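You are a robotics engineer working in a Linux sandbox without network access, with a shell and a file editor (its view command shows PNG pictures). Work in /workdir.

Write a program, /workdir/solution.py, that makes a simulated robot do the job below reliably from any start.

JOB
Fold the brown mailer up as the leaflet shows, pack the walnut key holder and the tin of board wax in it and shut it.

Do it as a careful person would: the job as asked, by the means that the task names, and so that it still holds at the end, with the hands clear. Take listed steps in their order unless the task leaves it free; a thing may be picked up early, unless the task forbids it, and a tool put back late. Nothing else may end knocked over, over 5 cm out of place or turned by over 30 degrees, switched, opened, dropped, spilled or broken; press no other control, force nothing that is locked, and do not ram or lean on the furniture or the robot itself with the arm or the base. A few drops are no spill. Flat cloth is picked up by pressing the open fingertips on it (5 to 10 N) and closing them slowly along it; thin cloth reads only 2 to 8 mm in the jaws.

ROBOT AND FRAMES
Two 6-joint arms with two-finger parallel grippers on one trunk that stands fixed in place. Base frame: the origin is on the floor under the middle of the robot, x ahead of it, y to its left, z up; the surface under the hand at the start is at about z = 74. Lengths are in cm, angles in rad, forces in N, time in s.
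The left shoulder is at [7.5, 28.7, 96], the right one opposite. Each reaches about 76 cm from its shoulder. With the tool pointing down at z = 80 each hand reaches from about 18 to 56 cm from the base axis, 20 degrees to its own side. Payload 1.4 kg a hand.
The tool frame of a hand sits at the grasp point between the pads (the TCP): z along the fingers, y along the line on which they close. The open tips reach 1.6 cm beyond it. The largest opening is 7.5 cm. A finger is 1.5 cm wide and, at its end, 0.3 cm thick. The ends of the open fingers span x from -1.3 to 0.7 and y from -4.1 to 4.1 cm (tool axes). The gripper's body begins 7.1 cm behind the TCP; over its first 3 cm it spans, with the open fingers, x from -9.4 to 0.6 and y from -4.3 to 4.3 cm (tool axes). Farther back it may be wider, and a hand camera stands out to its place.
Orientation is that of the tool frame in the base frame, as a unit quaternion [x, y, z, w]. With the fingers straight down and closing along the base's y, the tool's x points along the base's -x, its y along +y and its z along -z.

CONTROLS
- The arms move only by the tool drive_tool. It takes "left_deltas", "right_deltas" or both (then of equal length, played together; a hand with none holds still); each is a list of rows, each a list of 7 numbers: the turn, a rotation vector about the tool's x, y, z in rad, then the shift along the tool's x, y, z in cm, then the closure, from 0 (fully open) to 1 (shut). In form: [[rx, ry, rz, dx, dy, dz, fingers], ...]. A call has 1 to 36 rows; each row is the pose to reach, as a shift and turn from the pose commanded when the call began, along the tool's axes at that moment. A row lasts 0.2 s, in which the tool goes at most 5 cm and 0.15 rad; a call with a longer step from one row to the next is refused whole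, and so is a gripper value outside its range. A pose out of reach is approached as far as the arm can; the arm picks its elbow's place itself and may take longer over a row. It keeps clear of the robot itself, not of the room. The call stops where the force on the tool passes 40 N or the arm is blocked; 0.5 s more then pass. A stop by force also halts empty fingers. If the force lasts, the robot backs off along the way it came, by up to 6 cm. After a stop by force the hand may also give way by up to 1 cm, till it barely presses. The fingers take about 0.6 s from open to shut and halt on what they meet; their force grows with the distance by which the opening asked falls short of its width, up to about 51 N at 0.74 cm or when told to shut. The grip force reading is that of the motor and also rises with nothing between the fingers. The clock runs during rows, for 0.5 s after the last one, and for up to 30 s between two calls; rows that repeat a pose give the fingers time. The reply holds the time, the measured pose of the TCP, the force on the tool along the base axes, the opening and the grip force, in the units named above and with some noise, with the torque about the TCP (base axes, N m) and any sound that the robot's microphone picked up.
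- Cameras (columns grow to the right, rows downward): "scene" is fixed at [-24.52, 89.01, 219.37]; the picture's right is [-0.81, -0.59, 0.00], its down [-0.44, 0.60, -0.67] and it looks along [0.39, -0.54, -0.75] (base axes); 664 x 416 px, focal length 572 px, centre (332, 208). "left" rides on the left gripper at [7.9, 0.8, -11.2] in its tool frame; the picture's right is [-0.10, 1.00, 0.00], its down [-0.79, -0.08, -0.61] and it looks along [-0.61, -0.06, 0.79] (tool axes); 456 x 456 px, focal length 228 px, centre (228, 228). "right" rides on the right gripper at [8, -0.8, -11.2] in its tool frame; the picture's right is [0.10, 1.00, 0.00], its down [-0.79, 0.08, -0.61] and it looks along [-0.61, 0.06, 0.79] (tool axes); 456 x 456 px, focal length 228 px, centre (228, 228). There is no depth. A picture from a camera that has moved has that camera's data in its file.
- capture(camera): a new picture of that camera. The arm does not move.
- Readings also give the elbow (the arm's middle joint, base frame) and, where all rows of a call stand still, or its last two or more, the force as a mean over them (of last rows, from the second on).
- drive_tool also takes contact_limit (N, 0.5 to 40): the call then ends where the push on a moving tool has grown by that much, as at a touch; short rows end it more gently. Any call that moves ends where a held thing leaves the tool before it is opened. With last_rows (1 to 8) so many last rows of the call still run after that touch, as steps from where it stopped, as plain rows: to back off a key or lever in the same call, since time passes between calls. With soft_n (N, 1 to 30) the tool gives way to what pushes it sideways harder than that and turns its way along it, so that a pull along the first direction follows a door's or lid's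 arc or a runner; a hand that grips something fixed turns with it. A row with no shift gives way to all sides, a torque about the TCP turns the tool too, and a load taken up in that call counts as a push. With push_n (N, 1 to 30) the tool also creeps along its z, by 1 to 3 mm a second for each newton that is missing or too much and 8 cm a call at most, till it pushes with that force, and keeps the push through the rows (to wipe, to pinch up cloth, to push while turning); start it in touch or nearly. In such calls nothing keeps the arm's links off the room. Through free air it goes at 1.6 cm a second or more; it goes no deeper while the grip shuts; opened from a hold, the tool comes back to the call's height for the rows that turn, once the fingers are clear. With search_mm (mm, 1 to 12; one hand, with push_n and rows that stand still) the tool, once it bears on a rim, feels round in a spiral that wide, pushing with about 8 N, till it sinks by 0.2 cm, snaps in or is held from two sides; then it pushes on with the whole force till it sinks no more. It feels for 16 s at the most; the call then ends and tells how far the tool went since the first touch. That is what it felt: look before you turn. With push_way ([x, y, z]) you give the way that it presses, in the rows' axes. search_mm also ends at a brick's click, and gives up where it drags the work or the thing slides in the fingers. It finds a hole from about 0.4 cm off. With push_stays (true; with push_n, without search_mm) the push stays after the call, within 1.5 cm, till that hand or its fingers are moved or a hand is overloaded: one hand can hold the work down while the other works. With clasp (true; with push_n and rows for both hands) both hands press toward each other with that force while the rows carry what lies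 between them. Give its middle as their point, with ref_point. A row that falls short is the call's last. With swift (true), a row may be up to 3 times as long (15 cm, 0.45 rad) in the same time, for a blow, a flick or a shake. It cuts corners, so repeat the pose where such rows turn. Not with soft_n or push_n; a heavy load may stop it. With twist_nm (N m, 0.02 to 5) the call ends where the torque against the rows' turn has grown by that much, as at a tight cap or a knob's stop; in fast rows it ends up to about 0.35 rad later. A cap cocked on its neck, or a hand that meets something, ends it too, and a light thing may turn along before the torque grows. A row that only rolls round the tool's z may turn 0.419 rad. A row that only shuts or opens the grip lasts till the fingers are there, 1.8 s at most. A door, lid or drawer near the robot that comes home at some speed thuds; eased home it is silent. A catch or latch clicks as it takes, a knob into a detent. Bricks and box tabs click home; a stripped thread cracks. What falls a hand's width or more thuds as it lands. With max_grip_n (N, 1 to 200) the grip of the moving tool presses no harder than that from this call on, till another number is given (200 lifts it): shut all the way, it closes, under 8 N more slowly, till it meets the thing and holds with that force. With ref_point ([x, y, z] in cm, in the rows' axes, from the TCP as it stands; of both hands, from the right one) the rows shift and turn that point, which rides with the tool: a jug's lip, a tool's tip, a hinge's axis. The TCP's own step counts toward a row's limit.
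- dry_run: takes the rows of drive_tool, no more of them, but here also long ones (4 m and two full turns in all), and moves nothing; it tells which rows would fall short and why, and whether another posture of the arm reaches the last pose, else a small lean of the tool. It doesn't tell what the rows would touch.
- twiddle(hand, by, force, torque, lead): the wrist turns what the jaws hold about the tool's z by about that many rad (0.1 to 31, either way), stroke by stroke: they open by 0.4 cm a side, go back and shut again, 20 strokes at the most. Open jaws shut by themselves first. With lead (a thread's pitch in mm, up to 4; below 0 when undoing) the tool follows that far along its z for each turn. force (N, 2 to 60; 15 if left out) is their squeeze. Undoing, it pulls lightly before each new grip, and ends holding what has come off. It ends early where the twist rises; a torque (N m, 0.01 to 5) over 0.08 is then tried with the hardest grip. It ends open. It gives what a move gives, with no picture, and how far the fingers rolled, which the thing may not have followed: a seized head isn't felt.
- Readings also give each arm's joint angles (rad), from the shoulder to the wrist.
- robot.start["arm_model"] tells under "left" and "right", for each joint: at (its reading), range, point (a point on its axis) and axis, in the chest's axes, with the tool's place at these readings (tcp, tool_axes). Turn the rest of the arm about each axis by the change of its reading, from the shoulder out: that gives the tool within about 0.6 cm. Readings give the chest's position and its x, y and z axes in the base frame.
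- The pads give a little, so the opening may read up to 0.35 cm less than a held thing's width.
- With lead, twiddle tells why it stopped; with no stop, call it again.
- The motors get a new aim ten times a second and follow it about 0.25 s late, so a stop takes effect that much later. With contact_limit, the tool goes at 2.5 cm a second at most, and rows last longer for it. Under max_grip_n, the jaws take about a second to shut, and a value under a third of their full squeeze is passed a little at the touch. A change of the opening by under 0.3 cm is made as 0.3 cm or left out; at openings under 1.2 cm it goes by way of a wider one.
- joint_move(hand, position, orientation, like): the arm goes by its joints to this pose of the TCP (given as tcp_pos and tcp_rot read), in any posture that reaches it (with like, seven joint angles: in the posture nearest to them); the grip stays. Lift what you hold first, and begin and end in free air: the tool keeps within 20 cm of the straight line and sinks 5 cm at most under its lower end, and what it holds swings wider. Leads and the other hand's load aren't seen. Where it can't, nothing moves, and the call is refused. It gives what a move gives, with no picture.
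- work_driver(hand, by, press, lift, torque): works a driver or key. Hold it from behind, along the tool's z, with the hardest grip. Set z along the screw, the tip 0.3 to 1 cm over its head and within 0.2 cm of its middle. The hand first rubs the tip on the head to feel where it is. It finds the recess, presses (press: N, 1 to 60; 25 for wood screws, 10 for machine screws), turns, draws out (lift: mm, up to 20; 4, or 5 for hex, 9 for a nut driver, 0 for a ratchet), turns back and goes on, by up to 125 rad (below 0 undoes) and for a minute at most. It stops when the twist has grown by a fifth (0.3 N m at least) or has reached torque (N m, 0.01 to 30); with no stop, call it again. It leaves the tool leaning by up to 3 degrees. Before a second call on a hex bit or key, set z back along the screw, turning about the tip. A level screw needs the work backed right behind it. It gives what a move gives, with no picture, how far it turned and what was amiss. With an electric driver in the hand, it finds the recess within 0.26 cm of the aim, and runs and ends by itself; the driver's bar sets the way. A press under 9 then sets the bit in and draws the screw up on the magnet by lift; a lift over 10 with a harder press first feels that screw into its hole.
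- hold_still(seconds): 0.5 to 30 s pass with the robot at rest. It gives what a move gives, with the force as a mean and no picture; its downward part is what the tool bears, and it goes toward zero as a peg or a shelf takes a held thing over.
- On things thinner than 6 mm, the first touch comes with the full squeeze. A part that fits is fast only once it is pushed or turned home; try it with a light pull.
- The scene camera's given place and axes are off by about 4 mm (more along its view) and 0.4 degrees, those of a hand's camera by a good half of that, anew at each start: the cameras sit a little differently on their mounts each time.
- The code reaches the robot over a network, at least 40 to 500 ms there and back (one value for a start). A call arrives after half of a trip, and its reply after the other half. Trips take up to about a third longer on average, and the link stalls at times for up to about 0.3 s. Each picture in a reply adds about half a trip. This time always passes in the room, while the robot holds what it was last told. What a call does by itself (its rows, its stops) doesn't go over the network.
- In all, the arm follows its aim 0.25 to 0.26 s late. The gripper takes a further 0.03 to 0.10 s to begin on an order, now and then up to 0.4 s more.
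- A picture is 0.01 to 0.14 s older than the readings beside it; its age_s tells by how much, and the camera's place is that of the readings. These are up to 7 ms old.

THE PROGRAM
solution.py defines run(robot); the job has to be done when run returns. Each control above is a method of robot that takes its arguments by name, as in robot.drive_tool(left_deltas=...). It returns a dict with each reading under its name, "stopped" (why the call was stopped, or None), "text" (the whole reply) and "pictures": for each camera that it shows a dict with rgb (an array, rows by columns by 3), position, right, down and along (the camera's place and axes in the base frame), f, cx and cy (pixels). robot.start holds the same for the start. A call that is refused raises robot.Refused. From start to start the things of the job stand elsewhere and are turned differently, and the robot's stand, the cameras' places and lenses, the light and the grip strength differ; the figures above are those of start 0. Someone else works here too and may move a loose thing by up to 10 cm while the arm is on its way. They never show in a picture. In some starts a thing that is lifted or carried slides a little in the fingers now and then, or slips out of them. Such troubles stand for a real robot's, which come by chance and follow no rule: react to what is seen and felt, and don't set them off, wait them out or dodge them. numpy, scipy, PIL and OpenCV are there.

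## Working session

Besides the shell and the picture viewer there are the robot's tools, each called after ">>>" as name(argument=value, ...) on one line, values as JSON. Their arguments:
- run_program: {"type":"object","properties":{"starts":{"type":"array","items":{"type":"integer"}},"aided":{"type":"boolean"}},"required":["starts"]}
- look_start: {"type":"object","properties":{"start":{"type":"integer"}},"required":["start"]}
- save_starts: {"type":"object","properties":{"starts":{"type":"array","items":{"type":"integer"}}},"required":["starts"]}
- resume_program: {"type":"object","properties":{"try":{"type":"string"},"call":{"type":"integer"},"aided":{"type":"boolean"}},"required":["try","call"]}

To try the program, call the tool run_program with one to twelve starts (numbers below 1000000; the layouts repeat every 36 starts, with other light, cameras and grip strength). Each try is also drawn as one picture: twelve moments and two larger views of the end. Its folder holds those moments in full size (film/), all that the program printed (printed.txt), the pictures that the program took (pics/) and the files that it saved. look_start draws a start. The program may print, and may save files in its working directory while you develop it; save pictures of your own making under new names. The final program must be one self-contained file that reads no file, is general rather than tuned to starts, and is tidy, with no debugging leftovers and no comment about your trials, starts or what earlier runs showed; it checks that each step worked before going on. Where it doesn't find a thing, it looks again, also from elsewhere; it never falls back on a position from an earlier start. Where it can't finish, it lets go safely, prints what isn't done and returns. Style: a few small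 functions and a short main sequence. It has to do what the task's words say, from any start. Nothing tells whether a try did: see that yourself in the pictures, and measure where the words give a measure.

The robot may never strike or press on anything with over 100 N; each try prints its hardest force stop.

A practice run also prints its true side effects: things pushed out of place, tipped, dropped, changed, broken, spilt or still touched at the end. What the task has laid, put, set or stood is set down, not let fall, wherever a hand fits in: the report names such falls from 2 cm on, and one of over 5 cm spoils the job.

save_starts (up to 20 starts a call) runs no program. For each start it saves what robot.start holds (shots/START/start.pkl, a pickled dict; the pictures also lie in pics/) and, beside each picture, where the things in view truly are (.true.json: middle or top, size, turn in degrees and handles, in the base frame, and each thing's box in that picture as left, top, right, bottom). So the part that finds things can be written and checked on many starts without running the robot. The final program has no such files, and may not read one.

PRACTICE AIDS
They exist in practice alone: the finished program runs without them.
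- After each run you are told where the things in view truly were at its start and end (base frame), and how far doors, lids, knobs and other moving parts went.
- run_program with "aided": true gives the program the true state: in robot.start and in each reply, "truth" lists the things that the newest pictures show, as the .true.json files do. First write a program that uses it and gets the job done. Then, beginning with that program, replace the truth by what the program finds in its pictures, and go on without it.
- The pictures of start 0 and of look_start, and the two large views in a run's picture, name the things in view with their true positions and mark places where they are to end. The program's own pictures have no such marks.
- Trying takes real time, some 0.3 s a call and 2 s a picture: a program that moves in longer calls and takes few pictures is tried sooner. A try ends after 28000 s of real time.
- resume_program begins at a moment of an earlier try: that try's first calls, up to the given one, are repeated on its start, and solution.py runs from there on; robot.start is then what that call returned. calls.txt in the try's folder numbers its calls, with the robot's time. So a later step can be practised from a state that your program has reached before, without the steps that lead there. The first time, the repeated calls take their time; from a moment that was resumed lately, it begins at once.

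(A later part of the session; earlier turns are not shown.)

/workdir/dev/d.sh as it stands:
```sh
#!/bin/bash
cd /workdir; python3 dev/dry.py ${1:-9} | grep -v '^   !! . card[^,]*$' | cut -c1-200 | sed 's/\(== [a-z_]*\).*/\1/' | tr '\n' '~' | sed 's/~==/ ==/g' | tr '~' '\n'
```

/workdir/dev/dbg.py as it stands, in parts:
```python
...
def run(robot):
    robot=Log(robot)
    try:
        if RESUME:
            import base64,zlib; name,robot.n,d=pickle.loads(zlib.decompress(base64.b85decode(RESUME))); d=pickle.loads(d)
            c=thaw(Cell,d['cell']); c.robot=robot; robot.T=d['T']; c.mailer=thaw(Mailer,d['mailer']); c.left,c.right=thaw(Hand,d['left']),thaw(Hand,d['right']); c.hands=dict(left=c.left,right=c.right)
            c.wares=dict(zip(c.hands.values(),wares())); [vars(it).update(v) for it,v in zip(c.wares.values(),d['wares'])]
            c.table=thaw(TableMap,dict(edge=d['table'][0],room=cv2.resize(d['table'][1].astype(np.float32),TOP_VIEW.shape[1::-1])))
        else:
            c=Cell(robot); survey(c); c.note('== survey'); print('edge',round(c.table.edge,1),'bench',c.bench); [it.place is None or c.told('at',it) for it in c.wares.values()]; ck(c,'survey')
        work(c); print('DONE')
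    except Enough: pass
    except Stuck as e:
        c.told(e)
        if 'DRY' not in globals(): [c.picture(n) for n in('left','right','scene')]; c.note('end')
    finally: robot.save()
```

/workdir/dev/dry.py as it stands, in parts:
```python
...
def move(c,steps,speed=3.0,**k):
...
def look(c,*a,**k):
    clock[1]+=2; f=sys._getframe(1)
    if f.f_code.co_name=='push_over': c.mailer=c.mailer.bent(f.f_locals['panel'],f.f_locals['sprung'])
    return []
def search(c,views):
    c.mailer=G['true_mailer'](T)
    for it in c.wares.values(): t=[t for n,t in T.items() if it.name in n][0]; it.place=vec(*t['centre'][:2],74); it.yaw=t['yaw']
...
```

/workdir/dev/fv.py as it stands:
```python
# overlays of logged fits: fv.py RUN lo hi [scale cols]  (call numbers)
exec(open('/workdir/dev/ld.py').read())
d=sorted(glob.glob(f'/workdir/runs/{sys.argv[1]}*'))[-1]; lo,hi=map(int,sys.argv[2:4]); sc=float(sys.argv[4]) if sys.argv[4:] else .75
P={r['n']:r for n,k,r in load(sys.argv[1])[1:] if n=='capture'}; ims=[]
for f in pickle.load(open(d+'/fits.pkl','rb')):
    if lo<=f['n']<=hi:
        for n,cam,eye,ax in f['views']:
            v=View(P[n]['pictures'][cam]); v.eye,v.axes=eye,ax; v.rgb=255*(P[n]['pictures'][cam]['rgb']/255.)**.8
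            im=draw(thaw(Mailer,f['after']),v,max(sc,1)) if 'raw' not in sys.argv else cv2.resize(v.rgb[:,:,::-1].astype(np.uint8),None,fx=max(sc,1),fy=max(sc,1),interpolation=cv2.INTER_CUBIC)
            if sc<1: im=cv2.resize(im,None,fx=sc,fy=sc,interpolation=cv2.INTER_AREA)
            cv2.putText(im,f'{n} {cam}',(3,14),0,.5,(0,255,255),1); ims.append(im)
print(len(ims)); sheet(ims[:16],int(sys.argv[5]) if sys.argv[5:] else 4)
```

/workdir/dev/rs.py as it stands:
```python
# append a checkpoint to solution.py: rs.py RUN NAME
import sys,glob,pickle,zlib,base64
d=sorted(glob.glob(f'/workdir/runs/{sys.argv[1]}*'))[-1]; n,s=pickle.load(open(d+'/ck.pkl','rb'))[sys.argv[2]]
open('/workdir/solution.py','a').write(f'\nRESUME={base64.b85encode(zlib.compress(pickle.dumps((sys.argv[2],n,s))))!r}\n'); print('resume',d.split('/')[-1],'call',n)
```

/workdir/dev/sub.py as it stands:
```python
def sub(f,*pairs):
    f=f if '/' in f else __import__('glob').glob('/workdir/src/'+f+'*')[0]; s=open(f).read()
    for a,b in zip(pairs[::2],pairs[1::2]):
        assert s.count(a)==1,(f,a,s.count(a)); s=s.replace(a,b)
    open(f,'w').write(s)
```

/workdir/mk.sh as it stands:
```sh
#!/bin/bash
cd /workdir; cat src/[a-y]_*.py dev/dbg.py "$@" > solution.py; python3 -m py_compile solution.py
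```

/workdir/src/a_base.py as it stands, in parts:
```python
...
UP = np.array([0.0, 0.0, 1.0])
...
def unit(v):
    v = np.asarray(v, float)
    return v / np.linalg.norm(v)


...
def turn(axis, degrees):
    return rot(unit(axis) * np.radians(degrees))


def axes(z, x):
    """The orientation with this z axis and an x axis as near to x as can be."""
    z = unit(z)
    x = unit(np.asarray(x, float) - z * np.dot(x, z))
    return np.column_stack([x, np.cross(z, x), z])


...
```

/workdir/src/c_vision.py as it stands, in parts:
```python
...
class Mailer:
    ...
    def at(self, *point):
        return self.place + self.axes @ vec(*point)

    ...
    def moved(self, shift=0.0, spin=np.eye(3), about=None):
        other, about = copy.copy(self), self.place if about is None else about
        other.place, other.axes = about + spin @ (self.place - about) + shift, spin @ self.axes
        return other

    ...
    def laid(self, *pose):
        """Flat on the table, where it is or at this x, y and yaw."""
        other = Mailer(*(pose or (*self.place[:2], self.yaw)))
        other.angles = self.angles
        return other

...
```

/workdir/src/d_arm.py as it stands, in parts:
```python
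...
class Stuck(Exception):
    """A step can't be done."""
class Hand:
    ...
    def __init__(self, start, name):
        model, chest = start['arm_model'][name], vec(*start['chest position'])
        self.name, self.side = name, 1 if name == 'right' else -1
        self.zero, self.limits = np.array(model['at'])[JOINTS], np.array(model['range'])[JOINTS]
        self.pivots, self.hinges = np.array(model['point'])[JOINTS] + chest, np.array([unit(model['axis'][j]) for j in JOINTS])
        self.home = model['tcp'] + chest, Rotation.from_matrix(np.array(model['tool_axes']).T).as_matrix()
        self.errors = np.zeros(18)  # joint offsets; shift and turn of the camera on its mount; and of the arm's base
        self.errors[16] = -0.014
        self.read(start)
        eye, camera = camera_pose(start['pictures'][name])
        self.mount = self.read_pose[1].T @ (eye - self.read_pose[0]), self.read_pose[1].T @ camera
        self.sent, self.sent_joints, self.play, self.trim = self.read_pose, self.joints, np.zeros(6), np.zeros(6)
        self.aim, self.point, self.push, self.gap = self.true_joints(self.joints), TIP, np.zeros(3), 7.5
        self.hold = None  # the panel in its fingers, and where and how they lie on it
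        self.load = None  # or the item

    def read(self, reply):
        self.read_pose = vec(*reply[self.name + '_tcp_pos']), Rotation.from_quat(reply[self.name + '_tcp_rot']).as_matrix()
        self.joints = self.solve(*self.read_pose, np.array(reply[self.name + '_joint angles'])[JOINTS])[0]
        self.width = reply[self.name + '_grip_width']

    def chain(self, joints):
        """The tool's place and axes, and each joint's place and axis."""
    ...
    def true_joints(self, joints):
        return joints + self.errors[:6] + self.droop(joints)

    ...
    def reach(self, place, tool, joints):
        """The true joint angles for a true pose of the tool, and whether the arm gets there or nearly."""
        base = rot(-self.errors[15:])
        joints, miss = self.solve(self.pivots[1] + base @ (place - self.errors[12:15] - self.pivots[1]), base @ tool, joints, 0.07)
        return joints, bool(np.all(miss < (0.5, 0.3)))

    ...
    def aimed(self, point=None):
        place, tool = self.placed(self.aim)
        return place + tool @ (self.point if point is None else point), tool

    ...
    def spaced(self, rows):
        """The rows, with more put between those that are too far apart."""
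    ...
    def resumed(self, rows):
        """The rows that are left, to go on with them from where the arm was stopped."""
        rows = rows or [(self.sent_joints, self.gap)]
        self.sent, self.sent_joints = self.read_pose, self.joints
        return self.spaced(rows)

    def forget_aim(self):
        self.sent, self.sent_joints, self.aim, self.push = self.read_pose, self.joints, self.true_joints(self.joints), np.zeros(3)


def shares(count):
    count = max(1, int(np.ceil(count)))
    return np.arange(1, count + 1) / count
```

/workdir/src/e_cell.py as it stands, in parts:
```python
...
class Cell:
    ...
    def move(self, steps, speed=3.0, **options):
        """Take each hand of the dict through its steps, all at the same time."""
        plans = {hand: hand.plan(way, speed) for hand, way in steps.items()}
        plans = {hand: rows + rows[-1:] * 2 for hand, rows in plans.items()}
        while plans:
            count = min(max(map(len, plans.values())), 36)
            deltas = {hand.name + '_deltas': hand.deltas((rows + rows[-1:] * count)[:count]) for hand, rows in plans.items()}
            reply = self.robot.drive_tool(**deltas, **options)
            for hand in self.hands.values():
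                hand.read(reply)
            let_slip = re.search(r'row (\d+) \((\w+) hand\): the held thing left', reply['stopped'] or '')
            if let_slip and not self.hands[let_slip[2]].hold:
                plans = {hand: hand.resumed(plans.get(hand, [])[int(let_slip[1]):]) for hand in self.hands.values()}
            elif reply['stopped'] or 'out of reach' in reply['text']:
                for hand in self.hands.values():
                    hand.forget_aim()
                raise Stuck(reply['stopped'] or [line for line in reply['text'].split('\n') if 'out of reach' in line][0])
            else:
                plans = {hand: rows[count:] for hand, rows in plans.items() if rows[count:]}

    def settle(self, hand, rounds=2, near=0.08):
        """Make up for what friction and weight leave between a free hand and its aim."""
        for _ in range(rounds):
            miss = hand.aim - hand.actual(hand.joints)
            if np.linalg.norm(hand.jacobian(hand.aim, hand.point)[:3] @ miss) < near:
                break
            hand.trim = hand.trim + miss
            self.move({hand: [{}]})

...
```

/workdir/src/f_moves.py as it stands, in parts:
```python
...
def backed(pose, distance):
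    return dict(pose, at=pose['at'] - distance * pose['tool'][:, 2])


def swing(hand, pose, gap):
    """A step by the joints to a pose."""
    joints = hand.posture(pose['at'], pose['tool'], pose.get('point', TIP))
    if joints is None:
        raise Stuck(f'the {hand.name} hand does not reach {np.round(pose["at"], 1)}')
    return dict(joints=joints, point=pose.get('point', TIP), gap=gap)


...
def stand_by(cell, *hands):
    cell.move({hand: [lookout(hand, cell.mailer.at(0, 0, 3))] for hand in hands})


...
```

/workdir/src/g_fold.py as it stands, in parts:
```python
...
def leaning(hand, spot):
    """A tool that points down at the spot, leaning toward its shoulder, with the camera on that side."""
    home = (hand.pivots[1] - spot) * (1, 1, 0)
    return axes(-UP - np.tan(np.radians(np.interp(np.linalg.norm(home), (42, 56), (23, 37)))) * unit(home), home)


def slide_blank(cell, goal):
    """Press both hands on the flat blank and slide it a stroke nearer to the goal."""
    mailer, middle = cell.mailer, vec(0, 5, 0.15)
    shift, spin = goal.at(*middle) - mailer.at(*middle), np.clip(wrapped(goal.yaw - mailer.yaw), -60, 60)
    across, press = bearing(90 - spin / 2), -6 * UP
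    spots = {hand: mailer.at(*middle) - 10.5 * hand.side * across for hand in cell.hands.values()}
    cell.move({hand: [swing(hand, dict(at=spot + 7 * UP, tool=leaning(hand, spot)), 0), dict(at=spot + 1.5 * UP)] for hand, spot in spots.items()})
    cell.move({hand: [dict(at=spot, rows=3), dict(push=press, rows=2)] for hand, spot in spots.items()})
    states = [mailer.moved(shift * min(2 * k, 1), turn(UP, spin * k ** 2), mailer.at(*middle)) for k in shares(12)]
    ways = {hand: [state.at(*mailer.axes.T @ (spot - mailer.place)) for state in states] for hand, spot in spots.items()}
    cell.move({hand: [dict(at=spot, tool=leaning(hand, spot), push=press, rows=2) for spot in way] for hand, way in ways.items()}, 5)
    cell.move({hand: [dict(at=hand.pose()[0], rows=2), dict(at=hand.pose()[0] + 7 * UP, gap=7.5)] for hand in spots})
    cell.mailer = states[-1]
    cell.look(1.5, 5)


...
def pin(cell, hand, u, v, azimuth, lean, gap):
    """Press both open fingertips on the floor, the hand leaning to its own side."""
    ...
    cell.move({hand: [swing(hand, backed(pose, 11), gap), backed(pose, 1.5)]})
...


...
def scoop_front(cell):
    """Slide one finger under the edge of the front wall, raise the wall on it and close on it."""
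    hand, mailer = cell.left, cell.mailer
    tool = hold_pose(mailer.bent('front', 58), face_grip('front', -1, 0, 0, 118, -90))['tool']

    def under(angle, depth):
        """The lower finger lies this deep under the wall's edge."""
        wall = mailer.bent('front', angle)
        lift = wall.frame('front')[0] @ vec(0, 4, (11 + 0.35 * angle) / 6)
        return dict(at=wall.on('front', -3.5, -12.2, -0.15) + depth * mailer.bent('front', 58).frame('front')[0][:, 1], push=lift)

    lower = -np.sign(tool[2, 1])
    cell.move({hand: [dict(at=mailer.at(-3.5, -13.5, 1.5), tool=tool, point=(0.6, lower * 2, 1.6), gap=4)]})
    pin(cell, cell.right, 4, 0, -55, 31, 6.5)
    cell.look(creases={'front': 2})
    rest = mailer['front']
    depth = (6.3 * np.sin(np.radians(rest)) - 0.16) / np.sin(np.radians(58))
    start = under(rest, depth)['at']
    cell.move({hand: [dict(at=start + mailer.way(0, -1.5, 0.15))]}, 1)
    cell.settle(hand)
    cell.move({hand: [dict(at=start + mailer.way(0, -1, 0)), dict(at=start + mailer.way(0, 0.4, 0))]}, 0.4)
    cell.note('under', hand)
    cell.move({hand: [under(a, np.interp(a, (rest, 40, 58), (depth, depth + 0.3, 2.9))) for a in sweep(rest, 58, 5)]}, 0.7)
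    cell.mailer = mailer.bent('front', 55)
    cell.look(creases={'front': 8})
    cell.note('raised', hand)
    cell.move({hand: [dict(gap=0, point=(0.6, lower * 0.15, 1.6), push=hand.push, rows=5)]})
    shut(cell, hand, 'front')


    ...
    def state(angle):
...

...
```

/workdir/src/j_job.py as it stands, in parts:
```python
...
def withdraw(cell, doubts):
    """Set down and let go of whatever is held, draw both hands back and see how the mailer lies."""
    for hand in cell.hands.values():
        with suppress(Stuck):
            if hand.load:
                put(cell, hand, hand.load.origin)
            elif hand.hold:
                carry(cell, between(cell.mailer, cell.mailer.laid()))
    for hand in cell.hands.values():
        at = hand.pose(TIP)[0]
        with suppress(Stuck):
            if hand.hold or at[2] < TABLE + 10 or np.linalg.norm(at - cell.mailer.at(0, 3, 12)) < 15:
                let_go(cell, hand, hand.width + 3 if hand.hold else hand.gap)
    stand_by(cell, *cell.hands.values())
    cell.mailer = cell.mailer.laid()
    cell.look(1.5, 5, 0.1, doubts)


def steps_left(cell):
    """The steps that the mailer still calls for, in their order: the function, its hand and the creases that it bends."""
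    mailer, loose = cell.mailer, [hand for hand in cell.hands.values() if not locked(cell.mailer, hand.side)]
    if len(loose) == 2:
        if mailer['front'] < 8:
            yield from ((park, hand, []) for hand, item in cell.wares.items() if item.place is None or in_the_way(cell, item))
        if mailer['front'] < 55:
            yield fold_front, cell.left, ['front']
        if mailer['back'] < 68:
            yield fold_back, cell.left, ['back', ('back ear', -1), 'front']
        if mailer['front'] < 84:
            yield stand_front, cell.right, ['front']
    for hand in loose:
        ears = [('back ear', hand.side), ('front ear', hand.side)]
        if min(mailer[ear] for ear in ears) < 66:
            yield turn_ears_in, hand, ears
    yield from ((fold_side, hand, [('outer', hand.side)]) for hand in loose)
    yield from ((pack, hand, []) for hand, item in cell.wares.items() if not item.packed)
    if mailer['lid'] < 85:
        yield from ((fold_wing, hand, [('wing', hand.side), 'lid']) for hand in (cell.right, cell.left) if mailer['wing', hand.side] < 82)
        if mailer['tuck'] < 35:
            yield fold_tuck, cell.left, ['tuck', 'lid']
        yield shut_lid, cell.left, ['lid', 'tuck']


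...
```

```bash
cd /workdir && cat dev/sub.py && python3 - <<'E'
exec(open('dev/sub.py').read())
sub('d_','''        self.sent, self.sent_joints = self.read_pose, self.joints
        return self.spaced(rows)

    def forget_aim(self):
        self.sent, self.sent_joints, self.aim, self.push = self.read_pose, self.joints, self.true_joints(self.joints), np.zeros(3)
''','''        self.sent, self.sent_joints = self.read_pose, self.joints
        return self.spaced(rows)

    def halted(self, joints):
        """Note that a move has ended early, with about these joint angles asked for."""
        self.sent, self.sent_joints, self.adrift = self.chain(joints)[:2], joints, True
        self.aim, self.push = self.true_joints(self.joints), np.zeros(3)
''','''        self.hold = None  #''','''        self.adrift = False  # whether the robot may have another aim than was sent
        self.hold = None  #''',
'''        rows = rows or [(self.sent_joints, self.gap)]
        self.sent, self.sent_joints = self.read_pose, self.joints
''','''        rows = rows or [(self.sent_joints, self.gap)]
        self.sent, self.sent_joints, self.adrift = self.read_pose, self.joints, True
''')
sub('e_','''            if let_slip and not self.hands[let_slip[2]].hold:
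                plans = {hand: hand.resumed(plans.get(hand, [])[int(let_slip[1]):]) for hand in self.hands.values()}
            elif reply['stopped'] or 'out of reach' in reply['text']:
                for hand in self.hands.values():
                    hand.forget_aim()
                raise Stuck(reply['stopped'] or [line for line in reply['text'].split('\\n') if 'out of reach' in line][0])
''','''            fell_short = re.search(r'\\w+ hand out of reach.*?row (\\d+).*', reply['text'])
            if let_slip and not self.hands[let_slip[2]].hold:
                plans = {hand: hand.resumed(plans.get(hand, [])[int(let_slip[1]):]) for hand in self.hands.values()}
            elif reply['stopped']:
                for hand in self.hands.values():
                    hand.halted(hand.joints)
                raise Stuck(reply['stopped'])
            elif fell_short:
                for hand, rows in plans.items():
                    hand.halted(rows[:int(fell_short[1])][-1][0])
                raise Stuck(fell_short[0])
''','''    def settle(self''','''    def anchor(self, hand):
        """Send a free hand's aim anew, in absolute terms."""
        place, tool = hand.sent
        reply = self.robot.joint_move(hand=hand.name, position=place.tolist(), orientation=Rotation.from_matrix(tool).as_quat().tolist(),
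                                      like=np.insert(hand.sent_joints, 2, 0).tolist())
        hand.read(reply)
        hand.adrift = False

    def settle(self''')
sub('j_','''    stand_by(cell, *cell.hands.values())
    cell.mailer = cell.mailer.laid()
''','''    stand_by(cell, *cell.hands.values())
    for hand in cell.hands.values():
        if hand.adrift:
            cell.anchor(hand)
    cell.mailer = cell.mailer.laid()
''')
sub('g_','pin(cell, cell.right, 4, 0, -55, 31, 6.5)','pin(cell, cell.right, 7, 0, -50, 38, 4.5)',
'''    states = [mailer.moved(shift * min(2 * k, 1), turn(UP, spin * k ** 2), mailer.at(*middle)) for k in shares(12)]
    ways = {hand: [state.at(*mailer.axes.T @ (spot - mailer.place)) for state in states] for hand, spot in spots.items()}
    cell.move({hand: [dict(at=spot, tool=leaning(hand, spot), push=press, rows=2) for spot in way] for hand, way in ways.items()}, 5)
''','''    states = [mailer.moved(shift * min(2 * k, 1), turn(UP, spin * k ** 2), mailer.at(*middle)) for k in np.linspace(0, 1, 13)]
    ways = {hand: [state.at(*mailer.axes.T @ (spot - mailer.place)) for state in states] for hand, spot in spots.items()}
    cell.move({hand: [dict(at=spot, tool=leaning(hand, spot), push=press + 4 * unit(spot - last + 0.001), rows=2) for last, spot in zip(way, way[1:])]
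               for hand, way in ways.items()}, 5)
''')
E
cat > exp/g2.py <<'E'
def work(c):
    for h in c.hands.values():
        stand_by(c,h)
        print(h.name,'lag',(h.sent_joints-h.joints).round(3)*100); c.anchor(h); print('  anchored',(h.sent_joints-h.joints).round(3)*100,c.robot.L[-1][2]['t'],c.robot.L[-1][2]['text'][-200:])
        for d in (5,-5): c.move({h:[dict(at=h.aimed()[0]+d*UP)]}); print('  moved',(h.sent_joints-h.joints).round(3)*100)
        h.halted(h.joints); stand_by(c,h); print('  adrift',(h.sent_joints-h.joints).round(3)*100); c.anchor(h)
        for d in (5,-5): c.move({h:[dict(at=h.aimed()[0]+d*UP)]}); print('  moved',(h.sent_joints-h.joints).round(3)*100)
E
./mk.sh exp/g1.py; dev/d.sh 4 | head -12; sed -i 's/c.hands=dict(left=c.left,right=c.right)/c.hands=dict(left=c.left,right=c.right); [vars(h).setdefault("adrift",False) for h in c.hands.values()]/' dev/dbg.py;  ./mk.sh exp/g2.py; python3 dev/rs.py 066_start4 park_l
```

```text
def sub(f,*pairs):
    f=f if '/' in f else __import__('glob').glob('/workdir/src/'+f+'*')[0]; s=open(f).read()
    for a,b in zip(pairs[::2],pairs[1::2]):
        assert s.count(a)==1,(f,a,s.count(a)); s=s.replace(a,b)
    open(f,'w').write(s)
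== survey
edge 17 bench [40. 10.] == park_l
   !! arms 0.1  fold_front:1094 unpin:1029 == fold_front_l == fold_back_l
   !! arms 0.2  stand_front:1156 push_over:964
   !! arms 0.2  stand_front:1156 push_over:966 == stand_front_r == turn_ears_in_l == turn_ears_in_r
   !! l table 0.5 , l card 0.7 fing:Li fold_side:1262 raise_side:1215 == fold_side_l == fold_side_r == pack_l == pack_r == fold_wing_r == fold_wing_l == fold_tuck_l == shut_lid_l
DONE
dry time 590 s, 162 pictures
resume 066_start4 call 31
```

>>> resume_program(try="066_start4", call=31, aided=true)

```text
start 4: the program ran to its end; ended at 79 s after 16 calls; force stops 0; side effects: none; picture: runs/067_start4/film.png
truly, at the start (base frame, cm): brown mailer middle [39.7, 12.4, 74.1], turned -84.0 degrees; walnut key holder middle [53.1, 37.9, 74.9], turned -33.0 degrees; brown mailer inside top [40.1, 12.4, 74.3], turned -84.0 degrees; tin of board wax middle [27.1, -22.9, 74.9], turned -139.0 degrees; brown mailer right front ear middle [32.2, -0.6, 74.1], turned to -0.0 degrees (shut 90.0, open 0.0); brown mailer right wall top middle [41.5, -4.0, 74.1], turned to 0.0 degrees (shut 90.0, open 0.0); brown mailer right outer wall middle [41.1, -0.5, 74.1], turned to -0.0 degrees (shut 90.0, open 0.0); brown mailer right inner wall middle [41.9, -7.4, 74.1], turned to 0.0 degrees (shut 90.0, open 0.0); brown mailer front wall middle [30.7, 11.4, 74.1], turned to 0.0 degrees (shut 90.0, open 0.0); brown mailer right back ear middle [49.9, 1.3, 74.1], turned to 0.0 degrees (shut 90.0, open 0.0); brown mailer left inner wall middle [37.4, 32.2, 74.1], turned to 0.0 degrees (shut 90.0, open 0.0); brown mailer left front ear middle [29.5, 23.4, 74.1], turned to -0.0 degrees (shut 90.0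, open 0.0); brown mailer back wall middle [48.7, 13.4, 74.1], turned to -0.0 degrees (shut 90.0, open 0.0); brown mailer left wall top middle [37.8, 28.8, 74.1], turned to 0.0 degrees (shut 90.0, open 0.0); brown mailer left outer wall middle [38.2, 25.3, 74.1], turned to -0.0 degrees (shut 90.0, open 0.0); brown mailer right lid wing middle [58.8, 3.4, 74.1], turned to 0.0 degrees (shut 90.0, open 0.0)
truly, at the end (base frame, cm): brown mailer middle [39.7, 12.4, 74.1], turned -84.0 degrees; walnut key holder middle [35.0, 48.3, 74.9], turned 1.0 degrees; brown mailer inside top [40.1, 12.4, 74.3], turned -84.0 degrees; tin of board wax middle [27.1, -22.9, 74.9], turned -139.0 degrees; brown mailer left inner wall middle [37.4, 32.2, 74.1], turned to 0.0 degrees (shut 90.0, open 0.0); brown mailer left wall top middle [37.8, 28.8, 74.1], turned to 0.0 degrees (shut 90.0, open 0.0); brown mailer right front ear middle [32.2, -0.6, 74.1], turned to -0.0 degrees (shut 90.0, open 0.0); brown mailer right inner wall middle [41.9, -7.4, 74.1], turned to 0.0 degrees (shut 90.0, open 0.0); brown mailer right wall top middle [41.5, -4.0, 74.1], turned to 0.0 degrees (shut 90.0, open 0.0); brown mailer left outer wall middle [38.2, 25.3, 74.1], turned to -0.0 degrees (shut 90.0, open 0.0); brown mailer left front ear middle [29.5, 23.4, 74.1], turned to -0.0 degrees (shut 90.0, open 0.0); brown mailer right outer wall middle [41.1, -0.5, 74.1], turned to -0.0 degrees (shut 90.0, open 0.0); brown mailer left back ear middle [47.2, 25.4, 74.1], turned to 0.0 degrees (shut 90.0, open 0.0); brown mailer right back ear middle [49.9, 1.3, 74.1], turned to 0.0 degrees (shut 90.0, open 0.0); brown mailer front wall middle [30.7, 11.4, 74.1], turned to 0.0 degrees (shut 90.0, open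 0.0); brown mailer back wall middle [48.7, 13.4, 74.1], turned to -0.0 degrees (shut 90.0, open 0.0)
truly, parts that move: brown mailer right front ear turns from 90 (shut) to 0 (open) degrees: -0 at the start, -0 to -0 on the way, -0 at the end; brown mailer right wall top turns from 90 (shut) to 0 (open) degrees: 0 at the start, 0 to 0 on the way, 0 at the end; brown mailer right outer wall turns from 90 (shut) to 0 (open) degrees: -0 at the start, -0 to -0 on the way, -0 at the end; brown mailer right inner wall turns from 90 (shut) to 0 (open) degrees: 0 at the start, 0 to 0 on the way, 0 at the end; brown mailer front wall turns from 90 (shut) to 0 (open) degrees: 0 at the start, 0 to 0 on the way, 0 at the end; brown mailer right back ear turns from 90 (shut) to 0 (open) degrees: 0 at the start, 0 to 0 on the way, 0 at the end; brown mailer left inner wall turns from 90 (shut) to 0 (open) degrees: 0 at the start, 0 to 0 on the way, 0 at the end; brown mailer left front ear turns from 90 (shut) to 0 (open) degrees: -0 at the start, -0 to -0 on the way, -0 at the end
left lag [ 0.1 -0.6  0.6  0.4 -0.8 -0.4]
  anchored [ 0.1 -0.6  0.6  0.4 -0.8 -0.4] 60.1 ight_joint angles: [0.583, 0.017, 0.0, 1.836, 0.777, 1.18, -0.604]
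right_elbow: [8.11, -28.6, 122.39]
chest position: [-0.01, 0.0, 96.0]
chest axes: [[1.0, 0.0, 0.0], [0.0, 1.0, 0.0], [0.0, 0.0, 1.0]]
  moved [ 0.2 -0.5 -1.7  1.   0.8  0.3]
  moved [-0.2 -0.7  0.5 -0.6  0.7  0. ]
  adrift [-0.6  1.5 -1.8  2.1 -1.3 -1.4]
  moved [ 0.6 -1.4 -0.4  0.5  0.6  1. ]
  moved [ 0.4 -1.1  1.3 -1.6  0.4  0.5]
right lag [-0.1 -0.7  0.3 -0.  -0.7  0.2]
  anchored [-0.3 -0.7  0.2  0.1 -0.8 -0. ] 70.8 ght_joint angles: [0.583, 0.005, 0.0, 1.848, 0.766, 1.18, -0.604]
right_elbow: [7.79, -28.82, 122.39]
chest position: [-0.01, 0.0, 96.0]
chest axes: [[1.0, 0.0, 0.0], [0.0, 1.0, 0.0], [0.0, 0.0, 1.0]]
  moved [-0.2  1.7 -2.   1.4 -0.3  0.3]
  moved [-0.1 -1.   0.3 -0.5 -0.2  0.4]
  adrift [-0.1  0.6 -1.1  0.7  0.6  0.3]
  moved [ 0.1  1.1 -1.1  0.2  0.3  0.3]
  moved [ 0.2 -1.7  1.3 -1.3  0.2  0.4]
DONE
```

```bash
cd /workdir && ./mk.sh exp/g1.py; python3 dev/rs.py 066_start4 park_l
```

```text
resume 066_start4 call 31
```

>>> resume_program(try="066_start4", call=31, aided=true)

```text
start 4: the program ran to its end; ended at 495 s after 194 calls; force stops 0; side effects: none; picture: runs/068_start4/film.png
truly, at the start (base frame, cm): brown mailer middle [39.7, 12.4, 74.1], turned -84.0 degrees; walnut key holder middle [53.1, 37.9, 74.9], turned -33.0 degrees; brown mailer inside top [40.1, 12.4, 74.3], turned -84.0 degrees; tin of board wax middle [27.1, -22.9, 74.9], turned -139.0 degrees; brown mailer right front ear middle [32.2, -0.6, 74.1], turned to -0.0 degrees (shut 90.0, open 0.0); brown mailer right wall top middle [41.5, -4.0, 74.1], turned to 0.0 degrees (shut 90.0, open 0.0); brown mailer right outer wall middle [41.1, -0.5, 74.1], turned to -0.0 degrees (shut 90.0, open 0.0); brown mailer right inner wall middle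 [41.9, -7.4, 74.1], turned to 0.0 degrees (shut 90.0, open 0.0); brown mailer front wall middle [30.7, 11.4, 74.1], turned to 0.0 degrees (shut 90.0, open 0.0); brown mailer right back ear middle [49.9, 1.3, 74.1], turned to 0.0 degrees (shut 90.0, open 0.0); brown mailer left inner wall middle [37.4, 32.2, 74.1], turned to 0.0 degrees (shut 90.0, open 0.0); brown mailer left front ear middle [29.5, 23.4, 74.1], turned to -0.0 degrees (shut 90.0, open 0.0); brown mailer back wall middle [48.7, 13.4, 74.1], turned to -0.0 degrees (shut 90.0, open 0.0); brown mailer left wall top middle [37.8, 28.8, 74.1], turned to 0.0 degrees (shut 90.0, open 0.0); brown mailer left outer wall middle [38.2, 25.3, 74.1], turned to -0.0 degrees (shut 90.0, open 0.0); brown mailer right lid wing middle [58.8, 3.4, 74.1], turned to 0.0 degrees (shut 90.0, open 0.0)
truly, at the end (base frame, cm): brown mailer middle [41.3, 2.9, 78.5], turned -73.0 degrees; walnut key holder middle [35.0, 48.3, 74.9], turned 1.0 degrees; tin of board wax middle [27.2, -24.6, 74.9], turned -150.0 degrees; brown mailer right front ear middle [41.9, -9.4, 85.6], turned to -13.8 degrees (shut 90.0, open 0.0); brown mailer front wall middle [39.0, 2.3, 85.1], turned to 82.5 degrees (shut 90.0, open 0.0); brown mailer left inner wall middle [35.7, 22.0, 78.4], turned to 1.1 degrees (shut 90.0, open 0.0); brown mailer left front ear middle [38.2, 12.1, 83.3], turned to 85.9 degrees (shut 90.0, open 0.0); brown mailer left wall top middle [36.6, 18.7, 78.3], turned to 1.0 degrees (shut 90.0, open 0.0); brown mailer left outer wall middle [37.6, 15.3, 78.3], turned to 0.9 degrees (shut 90.0, open 0.0); brown mailer right outer wall middle [45.0, -9.6, 78.7], turned to -0.5 degrees (shut 90.0, open 0.0); brown mailer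 right wall top middle [46.0, -12.9, 78.7], turned to 0.5 degrees (shut 90.0, open 0.0); brown mailer right inner wall middle [47.0, -16.2, 78.8], turned to 0.7 degrees (shut 90.0, open 0.0); brown mailer left back ear middle [44.6, 16.3, 75.6], turned to 19.0 degrees (shut 90.0, open 0.0); brown mailer right back ear middle [51.7, -6.7, 74.8], turned to -5.7 degrees (shut 90.0, open 0.0); brown mailer back wall middle [48.3, 4.9, 74.9], turned to 54.1 degrees (shut 90.0, open 0.0); brown mailer left lid wing middle [53.6, 18.0, 74.7], turned to -5.6 degrees (shut 90.0, open 0.0)
truly, parts that move: brown mailer right front ear turns from 90 (shut) to 0 (open) degrees: -0 at the start, -78.9 to -0 on the way, -13.8 at the end; brown mailer right wall top turns from 90 (shut) to 0 (open) degrees: 0 at the start, 0 to 1.3 on the way, 0.5 at the end; brown mailer right outer wall turns from 90 (shut) to 0 (open) degrees: -0 at the start, -0.5 to 2.4 on the way, -0.5 at the end; brown mailer right inner wall turns from 90 (shut) to 0 (open) degrees: 0 at the start, 0 to 0.7 on the way, 0.7 at the end; brown mailer front wall turns from 90 (shut) to 0 (open) degrees: 0 at the start, 0 to 161.4 on the way, 82.5 at the end; brown mailer right back ear turns from 90 (shut) to 0 (open) degrees: 0 at the start, -11.6 to 0.1 on the way, -5.7 at the end; brown mailer left inner wall turns from 90 (shut) to 0 (open) degrees: 0 at the start, 0 to 1.2 on the way, 1.1 at the end; brown mailer left front ear turns from 90 (shut) to 0 (open) degrees: -0 at the start, -78.9 to 163.6 on the way, 85.9 at the end
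 3.2] F [ 4.  1. -7.] w 0.21
[114] back: [38.3  2.9  1.2] -78 t6 true [38.8  2.9  1. ] -77 t7 q[449  56] front=62/62 back=148/148 Lbe=-26/-26 Lw=-0/-8 | tip [-12.5   3.9   3.3] F [  2.   5. -11.] w 0.36
[122] == fold_back_l: [39.7  8.4  0.1] -87 t0 true [40.   8.6  0.1] -86 t0 q[502  28] front=62/62 back=73/148 Rbe=-11/0
[132] rest: [39.7  8.3  0.3] -87 t1 true [40.   8.6  0.1] -86 t0 q[436 119] front=83/88 back=75/75 Rfe=-9/-36 Rbe=-11/0 Lfe=-35/-36
[141] rest: [39.7  8.3  0.3] -87 t1 true [40.   8.6  0.1] -86 t0 q[459 107] front=98/95 back=75/75 Rfe=-42/-44 Rbe=-11/0 Lfe=-41/-44
[146] == stand_front_r: [39.7  8.3  0.1] -86 t1 true [40.   8.5  0.1] -86 t0 q[500  24] front=90/95 back=74/75 Rfe=-42/-44 Rbe=-11/0 Lfe=-40/-44
[163] rest: [40.2  8.1  0.2] -90 t0 true [40.6  8.2  0.2] -90 t0 q[249  74] front=88/87 back=69/66 Rfe=-42/-44 Lfe=-41/-44 Lbe=75/79
[168] rest: [40.2  8.2  0.2] -90 t0 true [40.6  8.2  0.1] -90 t0 q[281  43] front=85/87 back=68/66 Rfe=-42/-44 Lfe=89/86 Lbe=75/79
[174] == turn_ears_in_l: [40.1  8.   0.1] -90 t1 true [40.6  8.2  0.1] -89 t0 q[489  20] front=85/87 back=67/66 Rfe=-42/-44 Lfe=86/86 Lbe=80/79
[184] lifted: [42.3  9.4  5.2] -48 t19 true [42.6  9.8  5.3] -48 t19 q[275  12] front=56/56 back=66/66 Rfe=-42/-44 Lfe=86/86 Lbe=80/79 | tip [ 3.2 -7.9  3. ] F [ 0. -1.  3.] w 0.24
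[187] lifted: [42.2  9.2  3.4] -48 t9 true [42.6  9.4  3.4] -48 t9 q[283  21] front=55/56 back=67/67 Rfe=-42/-42 Lfe=86/86 Lbe=80/79 | tip [ 3.1 -8.   2.9] F [-0.  0.  1.] w 0.24
[192] forked: [42.3  9.3  3.4] -48 t9 true [42.6  9.4  3.4] -48 t9 q[148  22] front=55/56 back=67/67 Rfe=-42/-42 Lfe=86/86 Lbe=80/79 | tip [-11.    4.4   4.2] F [-0.  1. -2.] w 4.49
[196] ear: [41.3 10.3  3.6] -45 t8 true [41.7 10.5  3.5] -45 t6 q[345  55] front=55/53 back=65/65 Rfe=-42/-42 Lfe=86/86 Lbe=25/101 | tip [-8.8  4.7  4. ] F [-1.  1. -2.] w 0.21
[206] back: [36.5  7.1  0.1] -93 t0 true [37.   7.3  0.2] -93 t0 q[573 142] front=74/73 back=62/70 lid=-1/-15 Rfe=-41/-14 Lfe=86/86 Lbe=9/43 | tip [-12.    4.8   3.9] F [-1. -1. -5.] w 0.22
[207] TROUBLE left hand out of reach, approached as far as the arm can: row 28 (row 28: the arm would meet the robot's body; short by 0.7 cm and 0.07 rad) ['fold_back:1151', 'crease_back:1138', 'carry:891', 'move:651']
[222] TROUBLE the mailer is lost from sight ['work:1569', 'attempt:1635', 'attempt:1560']
[225] end: [36.5  7.1  0.2] -93 t0 true [41.3  2.9  4.5] -73 t44 q[132 739] front=74/82 back=62/54 lid=-1/-15 Rfe=-41/-14 Lfe=86/86 Lbe=9/19
```

```bash
cd /workdir && head -19 runs/068_start4/printed.txt | cut -c1-190
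```

```text
[37] slid: [43.2  9.   0.2] -61 t0 true [43.6  9.3  0.2] -61 t0 q[392   9] 
[50] pinch: [43.1  9.   0.2] -61 t0 true [43.6  9.3  0.2] -61 t0 q[368   5] 
[58] under: [43.1  9.4  0.2] -60 t0 true [43.6  9.3  0.1] -61 t0 q[327  82]  | tip [ -3.  -10.6   1.2] F [  5.   7. -13.] w 4.0
[62] raised: [44.1 10.1  0.2] -66 t0 true [44.7 10.   0.1] -66 t0 q[580  69] front=50/50 | tip [-3.3 -7.1  3.9] F [-0.  4.  1.] w 4.04
[74] bent: [44.8  8.3  0.1] -56 t0 true [45.1  8.5  0.1] -56 t0 q[316  39] front=142/142 Rfe=0/-11 Lfe=0/-11 | tip [-3.3 -2.6  2.6] F [-0.  1. -4.] w 0.27
[83] == fold_front_l: [43.3  6.   0.1] -55 t0 true [43.7  6.1  0.2] -54 t0 q[645  15] front=75/77
[94] lifted: [42.5  9.7  4.3] -48 t9 true [42.9  9.8  4. ] -48 t8 q[433  83] front=35/36 | tip [ 3.1 -8.7  1.8] F [ 0. -2.  3.] w 0.24
[99] forked: [42.2  9.5  3.7] -48 t5 true [42.9  9.8  3.5] -48 t4 q[499  31] front=34/32 | tip [-12.8   9.2  -1. ] F [ 1.  0. -0.] w 4.46
[102] ear: [42.5  9.3  2.6] -49 t4 true [42.9  9.7  2.7] -48 t4 q[124  19] front=25/24 Lbe=24/24 Lw=1/13 | tip [-12.9   9.1   1.9] F [ 1. -0. -1.] w 0.21
[110] back: [40.   7.3  0.6] -57 t2 true [40.4  7.7  0.4] -57 t2 q[359   7] front=64/64 back=73/73 | tip [-13.2   6.1   3.2] F [ 4.  1. -7.] w 0.21
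[114] back: [38.3  2.9  1.2] -78 t6 true [38.8  2.9  1. ] -77 t7 q[449  56] front=62/62 back=148/148 Lbe=-26/-26 Lw=-0/-8 | tip [-12.5   3.9   3.3] F [  2.   5. -11.] w 0.36
[122] == fold_back_l: [39.7  8.4  0.1] -87 t0 true [40.   8.6  0.1] -86 t0 q[502  28] front=62/62 back=73/148 Rbe=-11/0
[132] rest: [39.7  8.3  0.3] -87 t1 true [40.   8.6  0.1] -86 t0 q[436 119] front=83/88 back=75/75 Rfe=-9/-36 Rbe=-11/0 Lfe=-35/-36
[141] rest: [39.7  8.3  0.3] -87 t1 true [40.   8.6  0.1] -86 t0 q[459 107] front=98/95 back=75/75 Rfe=-42/-44 Rbe=-11/0 Lfe=-41/-44
[146] == stand_front_r: [39.7  8.3  0.1] -86 t1 true [40.   8.5  0.1] -86 t0 q[500  24] front=90/95 back=74/75 Rfe=-42/-44 Rbe=-11/0 Lfe=-40/-44
[163] rest: [40.2  8.1  0.2] -90 t0 true [40.6  8.2  0.2] -90 t0 q[249  74] front=88/87 back=69/66 Rfe=-42/-44 Lfe=-41/-44 Lbe=75/79
[168] rest: [40.2  8.2  0.2] -90 t0 true [40.6  8.2  0.1] -90 t0 q[281  43] front=85/87 back=68/66 Rfe=-42/-44 Lfe=89/86 Lbe=75/79
[174] == turn_ears_in_l: [40.1  8.   0.1] -90 t1 true [40.6  8.2  0.1] -89 t0 q[489  20] front=85/87 back=67/66 Rfe=-42/-44 Lfe=86/86 Lbe=80/79
[184] lifted: [42.3  9.4  5.2] -48 t19 true [42.6  9.8  5.3] -48 t19 q[275  12] front=56/56 back=66/66 Rfe=-42/-44 Lfe=86/86 Lbe=80/79 | tip [ 3.2 -7.9  3. ] F [ 0. -1.  3.] w 0.24
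```

```bash
cd /workdir && python3 - <<'E'
exec(open('dev/sub.py').read())
sub('j_','''    if len(loose) == 2:
''','''    if max(mailer[ear, side] for ear, side in product(('front ear', 'back ear'), (1, -1))) < 45:
''',"mailer['back'] < 68","mailer['back'] < 62")
sub('g_','''    lower = -np.sign(tool[2, 1])
    cell.move({hand: [dict(at=mailer.at(-3.5, -13.5, 1.5), tool=tool, point=(0.6, lower * 2, 1.6), gap=4)]})
    pin(cell, cell.right, 7, 0, -50, 38, 4.5)
    cell.look(creases={'front': 2})
    rest = mailer['front']
    depth = (6.3 * np.sin(np.radians(rest)) - 0.16) / np.sin(np.radians(58))
    start = under(rest, depth)['at']
''','''    lower = -np.sign(tool[2, 1])
    before = dict(at=under(mailer['front'], 0)['at'] + mailer.way(0, -1.4, 0.4), tool=tool, point=(0.6, lower * 2, 1.6))
    cell.move({hand: [swing(hand, backed(before, 4), 4), before]})
    pin(cell, cell.right, 7, 0, -50, 38, 4.5)
    cell.look(creases={'front': 2})
    mailer, rest = cell.mailer, cell.mailer['front']
    depth = min((6.3 * np.sin(np.radians(rest)) - 0.16) / np.sin(np.radians(58)), 2.6)
    start = under(rest, depth)['at']
''','np.interp(a, (rest, 40, 58), (depth, depth + 0.3, 2.9))','np.interp(a, (10, 40, 58), (depth, depth + 0.3, 2.9))')
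E
./mk.sh exp/g1.py; python3 dev/rs.py 068_start4 turn_ears_in_l
```

```text
resume 068_start4 call 174
```

>>> resume_program(try="068_start4", call=174, aided=true)

```text
start 4: the program ran to its end; ended at 692 s after 170 calls; force stops 0; side effects: none; picture: runs/069_start4/film.png
truly, at the start (base frame, cm): brown mailer middle [39.7, 12.4, 74.1], turned -84.0 degrees; walnut key holder middle [53.1, 37.9, 74.9], turned -33.0 degrees; brown mailer inside top [40.1, 12.4, 74.3], turned -84.0 degrees; tin of board wax middle [27.1, -22.9, 74.9], turned -139.0 degrees; brown mailer right front ear middle [32.2, -0.6, 74.1], turned to -0.0 degrees (shut 90.0, open 0.0); brown mailer right wall top middle [41.5, -4.0, 74.1], turned to 0.0 degrees (shut 90.0, open 0.0); brown mailer right outer wall middle [41.1, -0.5, 74.1], turned to -0.0 degrees (shut 90.0, open 0.0); brown mailer right inner wall middle [41.9, -7.4, 74.1], turned to 0.0 degrees (shut 90.0, open 0.0); brown mailer front wall middle [30.7, 11.4, 74.1], turned to 0.0 degrees (shut 90.0, open 0.0); brown mailer right back ear middle [49.9, 1.3, 74.1], turned to 0.0 degrees (shut 90.0, open 0.0); brown mailer left inner wall middle [37.4, 32.2, 74.1], turned to 0.0 degrees (shut 90.0, open 0.0); brown mailer left front ear middle [29.5, 23.4, 74.1], turned to -0.0 degrees (shut 90.0, open 0.0); brown mailer back wall middle [48.7, 13.4, 74.1], turned to -0.0 degrees (shut 90.0, open 0.0); brown mailer left wall top middle [37.8, 28.8, 74.1], turned to 0.0 degrees (shut 90.0, open 0.0); brown mailer left outer wall middle [38.2, 25.3, 74.1], turned to -0.0 degrees (shut 90.0, open 0.0); brown mailer right lid wing middle [58.8, 3.4, 74.1], turned to 0.0 degrees (shut 90.0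, open 0.0)
truly, at the end (base frame, cm): brown mailer middle [38.0, 9.2, 74.1], turned -102.0 degrees; walnut key holder middle [35.0, 48.3, 74.9], turned 1.0 degrees; brown mailer inside top [38.4, 9.1, 74.3], turned -102.0 degrees; tin of board wax middle [27.1, -22.9, 74.9], turned -139.0 degrees; brown mailer right lid wing middle [43.6, -3.2, 86.1], turned to 0.0 degrees (shut 90.0, open 0.0); brown mailer right inner wall middle [35.7, -2.0, 81.0], turned to 65.9 degrees (shut 90.0, open 0.0); brown mailer right wall top middle [35.2, -4.6, 79.2], turned to 36.9 degrees (shut 90.0, open 0.0); brown mailer left lid wing middle [48.0, 18.4, 86.1], turned to -1.3 degrees (shut 90.0, open 0.0); brown mailer left inner wall middle [41.1, 24.6, 78.0], turned to 7.0 degrees (shut 90.0, open 0.0); brown mailer tuck flap middle [47.3, 7.3, 94.4], turned to 0.0 degrees (shut 90.0, open 0.0); brown mailer right outer wall middle [35.6, -2.5, 76.5], turned to 47.8 degrees (shut 90.0, open 0.0); brown mailer right front ear middle [32.9, 0.5, 77.1], turned to 88.0 degrees (shut 90.0, open 0.0); brown mailer left front ear middle [36.8, 19.3, 77.1], turned to 86.3 degrees (shut 90.0, open 0.0); brown mailer right back ear middle [39.8, -1.2, 77.6], turned to 82.3 degrees (shut 90.0, open 0.0); brown mailer lid middle [45.8, 7.6, 86.0], turned to -0.7 degrees (shut 90.0, open 0.0); brown mailer left wall top middle [41.2, 25.0, 74.6], turned to 90.3 degrees (shut 90.0, open 0.0)
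truly, parts that move: brown mailer right front ear turns from 90 (shut) to 0 (open) degrees: -0 at the start, -78.9 to 162.7 on the way, 88 at the end; brown mailer right wall top turns from 90 (shut) to 0 (open) degrees: 0 at the start, 0 to 67.2 on the way, 36.9 at the end; brown mailer right outer wall turns from 90 (shut) to 0 (open) degrees: -0 at the start, -0 to 90.2 on the way, 47.8 at the end; brown mailer right inner wall turns from 90 (shut) to 0 (open) degrees: 0 at the start, 0 to 113.3 on the way, 65.9 at the end; brown mailer front wall turns from 90 (shut) to 0 (open) degrees: 0 at the start, 0 to 161.4 on the way, 91.6 at the end; brown mailer right back ear turns from 90 (shut) to 0 (open) degrees: 0 at the start, -11.6 to 157.7 on the way, 82.3 at the end; brown mailer left inner wall turns from 90 (shut) to 0 (open) degrees: 0 at the start, 0 to 9.8 on the way, 7 at the end; brown mailer left front ear turns from 90 (shut) to 0 (open) degrees: -0 at the start, -78.9 to 163.6 on the way, 86.3 at the end
e=80/79 Lo=17/12 Lt=7/11 | tip [-20.3  -1.3   3.6] F [ 1. -1.  0.] w 0.0
[244] == fold_side_l: [40.   8.6  0.1] -89 t0 true [40.5  8.9  0.1] -88 t0 q[635 149] front=92/92 back=83/90 Rfe=86/85 Rbe=84/82 Lfe=86/86 Lbe=80/79 Lo=85/0 Lt=91/91 Li=91/7
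[260] tilted: [38.7  9.3  2.1] -95 t12 true [38.9  9.3  2.2] -95 t12 q[314  84] front=92/92 back=81/81 Rfe=85/85 Rbe=81/82 Lfe=88/86 Lbe=79/79 Lo=87/12 Lt=91/90 Li=92/7
[265] raised: [38.6  8.9  0.7] -96 t4 true [38.9  9.1  0.8] -95 t4 q[302  61] front=92/92 back=81/81 Rfe=86/85 Rbe=79/82 Lfe=87/86 Lbe=79/79 Lo=90/4 Lt=91/90 Li=90/7 | tip [20.5  1.8  1.8] F [-2.  0. -1.] w 0.0
[275] TROUBLE right hand out of reach, approached as far as the arm can: row 8 (row 8: the arm would meet the robot's body; short by 1.1 cm and 0.035 rad) ['fold_side:1265', 'seat_side:1244', 'move:651']
[282] == fold_side_r: [37.6  9.1  0.1] -100 t0 true [38.   9.   0.1] -100 t0 q[326 110] front=91/92 back=83/82 Rfe=86/88 Rbe=79/82 Ro=47/49 Rt=90/37 Ri=90/67 Lfe=87/86 Lbe=80/79 Lo=91/1 Lt=91/90 Li=90/7
[294] TROUBLE right hand out of reach, approached as far as the arm can: row 13 (row 13: the arm would meet the robot's body; short by 1.2 cm and 0.105 rad) ['fold_side:1263', 'raise_side:1211', 'move:651']
[302] == fold_side_r: [37.5  9.   0. ] -102 t0 true [37.8  9.2  0.1] -101 t0 q[583 245] front=91/91 back=83/82 Rfe=88/88 Rbe=82/82 Ro=46/49 Rt=92/37 Ri=93/66 Lfe=87/86 Lbe=80/79 Lo=89/1 Lt=92/90 Li=91/7
[313] TROUBLE right hand out of reach, approached as far as the arm can: row 13 (row 13: the arm would meet the robot's body; short by 1.5 cm and 0.122 rad) ['fold_side:1263', 'raise_side:1211', 'move:651']
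[321] == fold_side_r: [37.5  9.   0.1] -101 t0 true [37.8  9.2  0.1] -101 t0 q[558 228] front=91/92 back=82/82 Rfe=88/88 Rbe=82/82 Ro=47/48 Rt=91/37 Ri=94/66 Lfe=87/86 Lbe=79/79 Lo=89/2 Lt=92/90 Li=90/7
[333] TROUBLE right hand out of reach, approached as far as the arm can: row 12 (row 12: the arm would meet the robot's body; short by 0.3 cm and 0.035 rad) ['fold_side:1263', 'raise_side:1211', 'move:651']
[341] == fold_side_r: [37.7  9.   0. ] -102 t0 true [38.   9.2  0.1] -102 t0 q[571 237] front=91/92 back=81/81 Rfe=88/88 Rbe=82/82 Ro=45/48 Rt=91/37 Ri=95/66 Lfe=87/86 Lbe=79/79 Lo=88/3 Lt=92/90 Li=89/7
[341] TROUBLE fold side fails ['work:1569']
[344] end: [37.7  9.   0. ] -102 t0 true [38.   9.2  0.1] -102 t0 q[571 237] front=91/92 back=81/81 Rfe=88/88 Rbe=82/82 Ro=45/48 Rt=91/37 Ri=95/66 Lfe=87/86 Lbe=79/79 Lo=88/3 Lt=92/90 Li=89/7
```

```bash
cd /workdir && head -7 runs/069_start4/printed.txt | cut -c1-200; python3 dev/fv.py 069_start4 215 244 0.8 4
```

```text
[191] rest: [39.8  8.2  0.2] -105 t0 true [40.2  8.3  0.2] -104 t0 q[197  21] front=89/88 back=68/66 Rfe=-42/-44 Rbe=75/82 Lfe=86/86 Lbe=80/79
[201] rest: [40.2  8.2  0.1] -90 t0 true [40.6  8.4  0.2] -90 t0 q[241  20] front=87/87 back=67/66 Rfe=79/86 Rbe=76/82 Lfe=86/86 Lbe=80/79
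[207] == turn_ears_in_r: [40.3  8.5  0.2] -90 t1 true [40.8  8.5  0.1] -90 t0 q[447  10] front=87/87 back=67/66 Rfe=85/86 Rbe=83/82 Lfe=86/86 Lbe=80/79
[222] tilted: [40.6  8.3  1.7] -91 t9 true [41.   8.6  1.6] -91 t9 q[150  20] front=87/86 back=91/91 Rfe=85/86 Rbe=88/87 Lfe=86/86 Lbe=80/79
[226] raised: [40.6  8.6  0.3] -91 t1 true [41.   8.7  0.4] -91 t1 q[103   9] front=87/86 back=91/91 Rfe=85/86 Rbe=88/88 Lfe=86/86 Lbe=80/79 Lo=17/12 Lt=7/11 | tip [-20.3  -1.3   3.6] F [ 1. -1.  0.] 
[244] == fold_side_l: [40.   8.6  0.1] -89 t0 true [40.5  8.9  0.1] -88 t0 q[635 149] front=92/92 back=83/90 Rfe=86/85 Rbe=84/82 Lfe=86/86 Lbe=80/79 Lo=85/0 Lt=91/91 Li=91/7
[260] tilted: [38.7  9.3  2.1] -95 t12 true [38.9  9.3  2.2] -95 t12 q[314  84] front=92/92 back=81/81 Rfe=85/85 Rbe=81/82 Lfe=88/86 Lbe=79/79 Lo=87/12 Lt=91/90 Li=92/7
19
```

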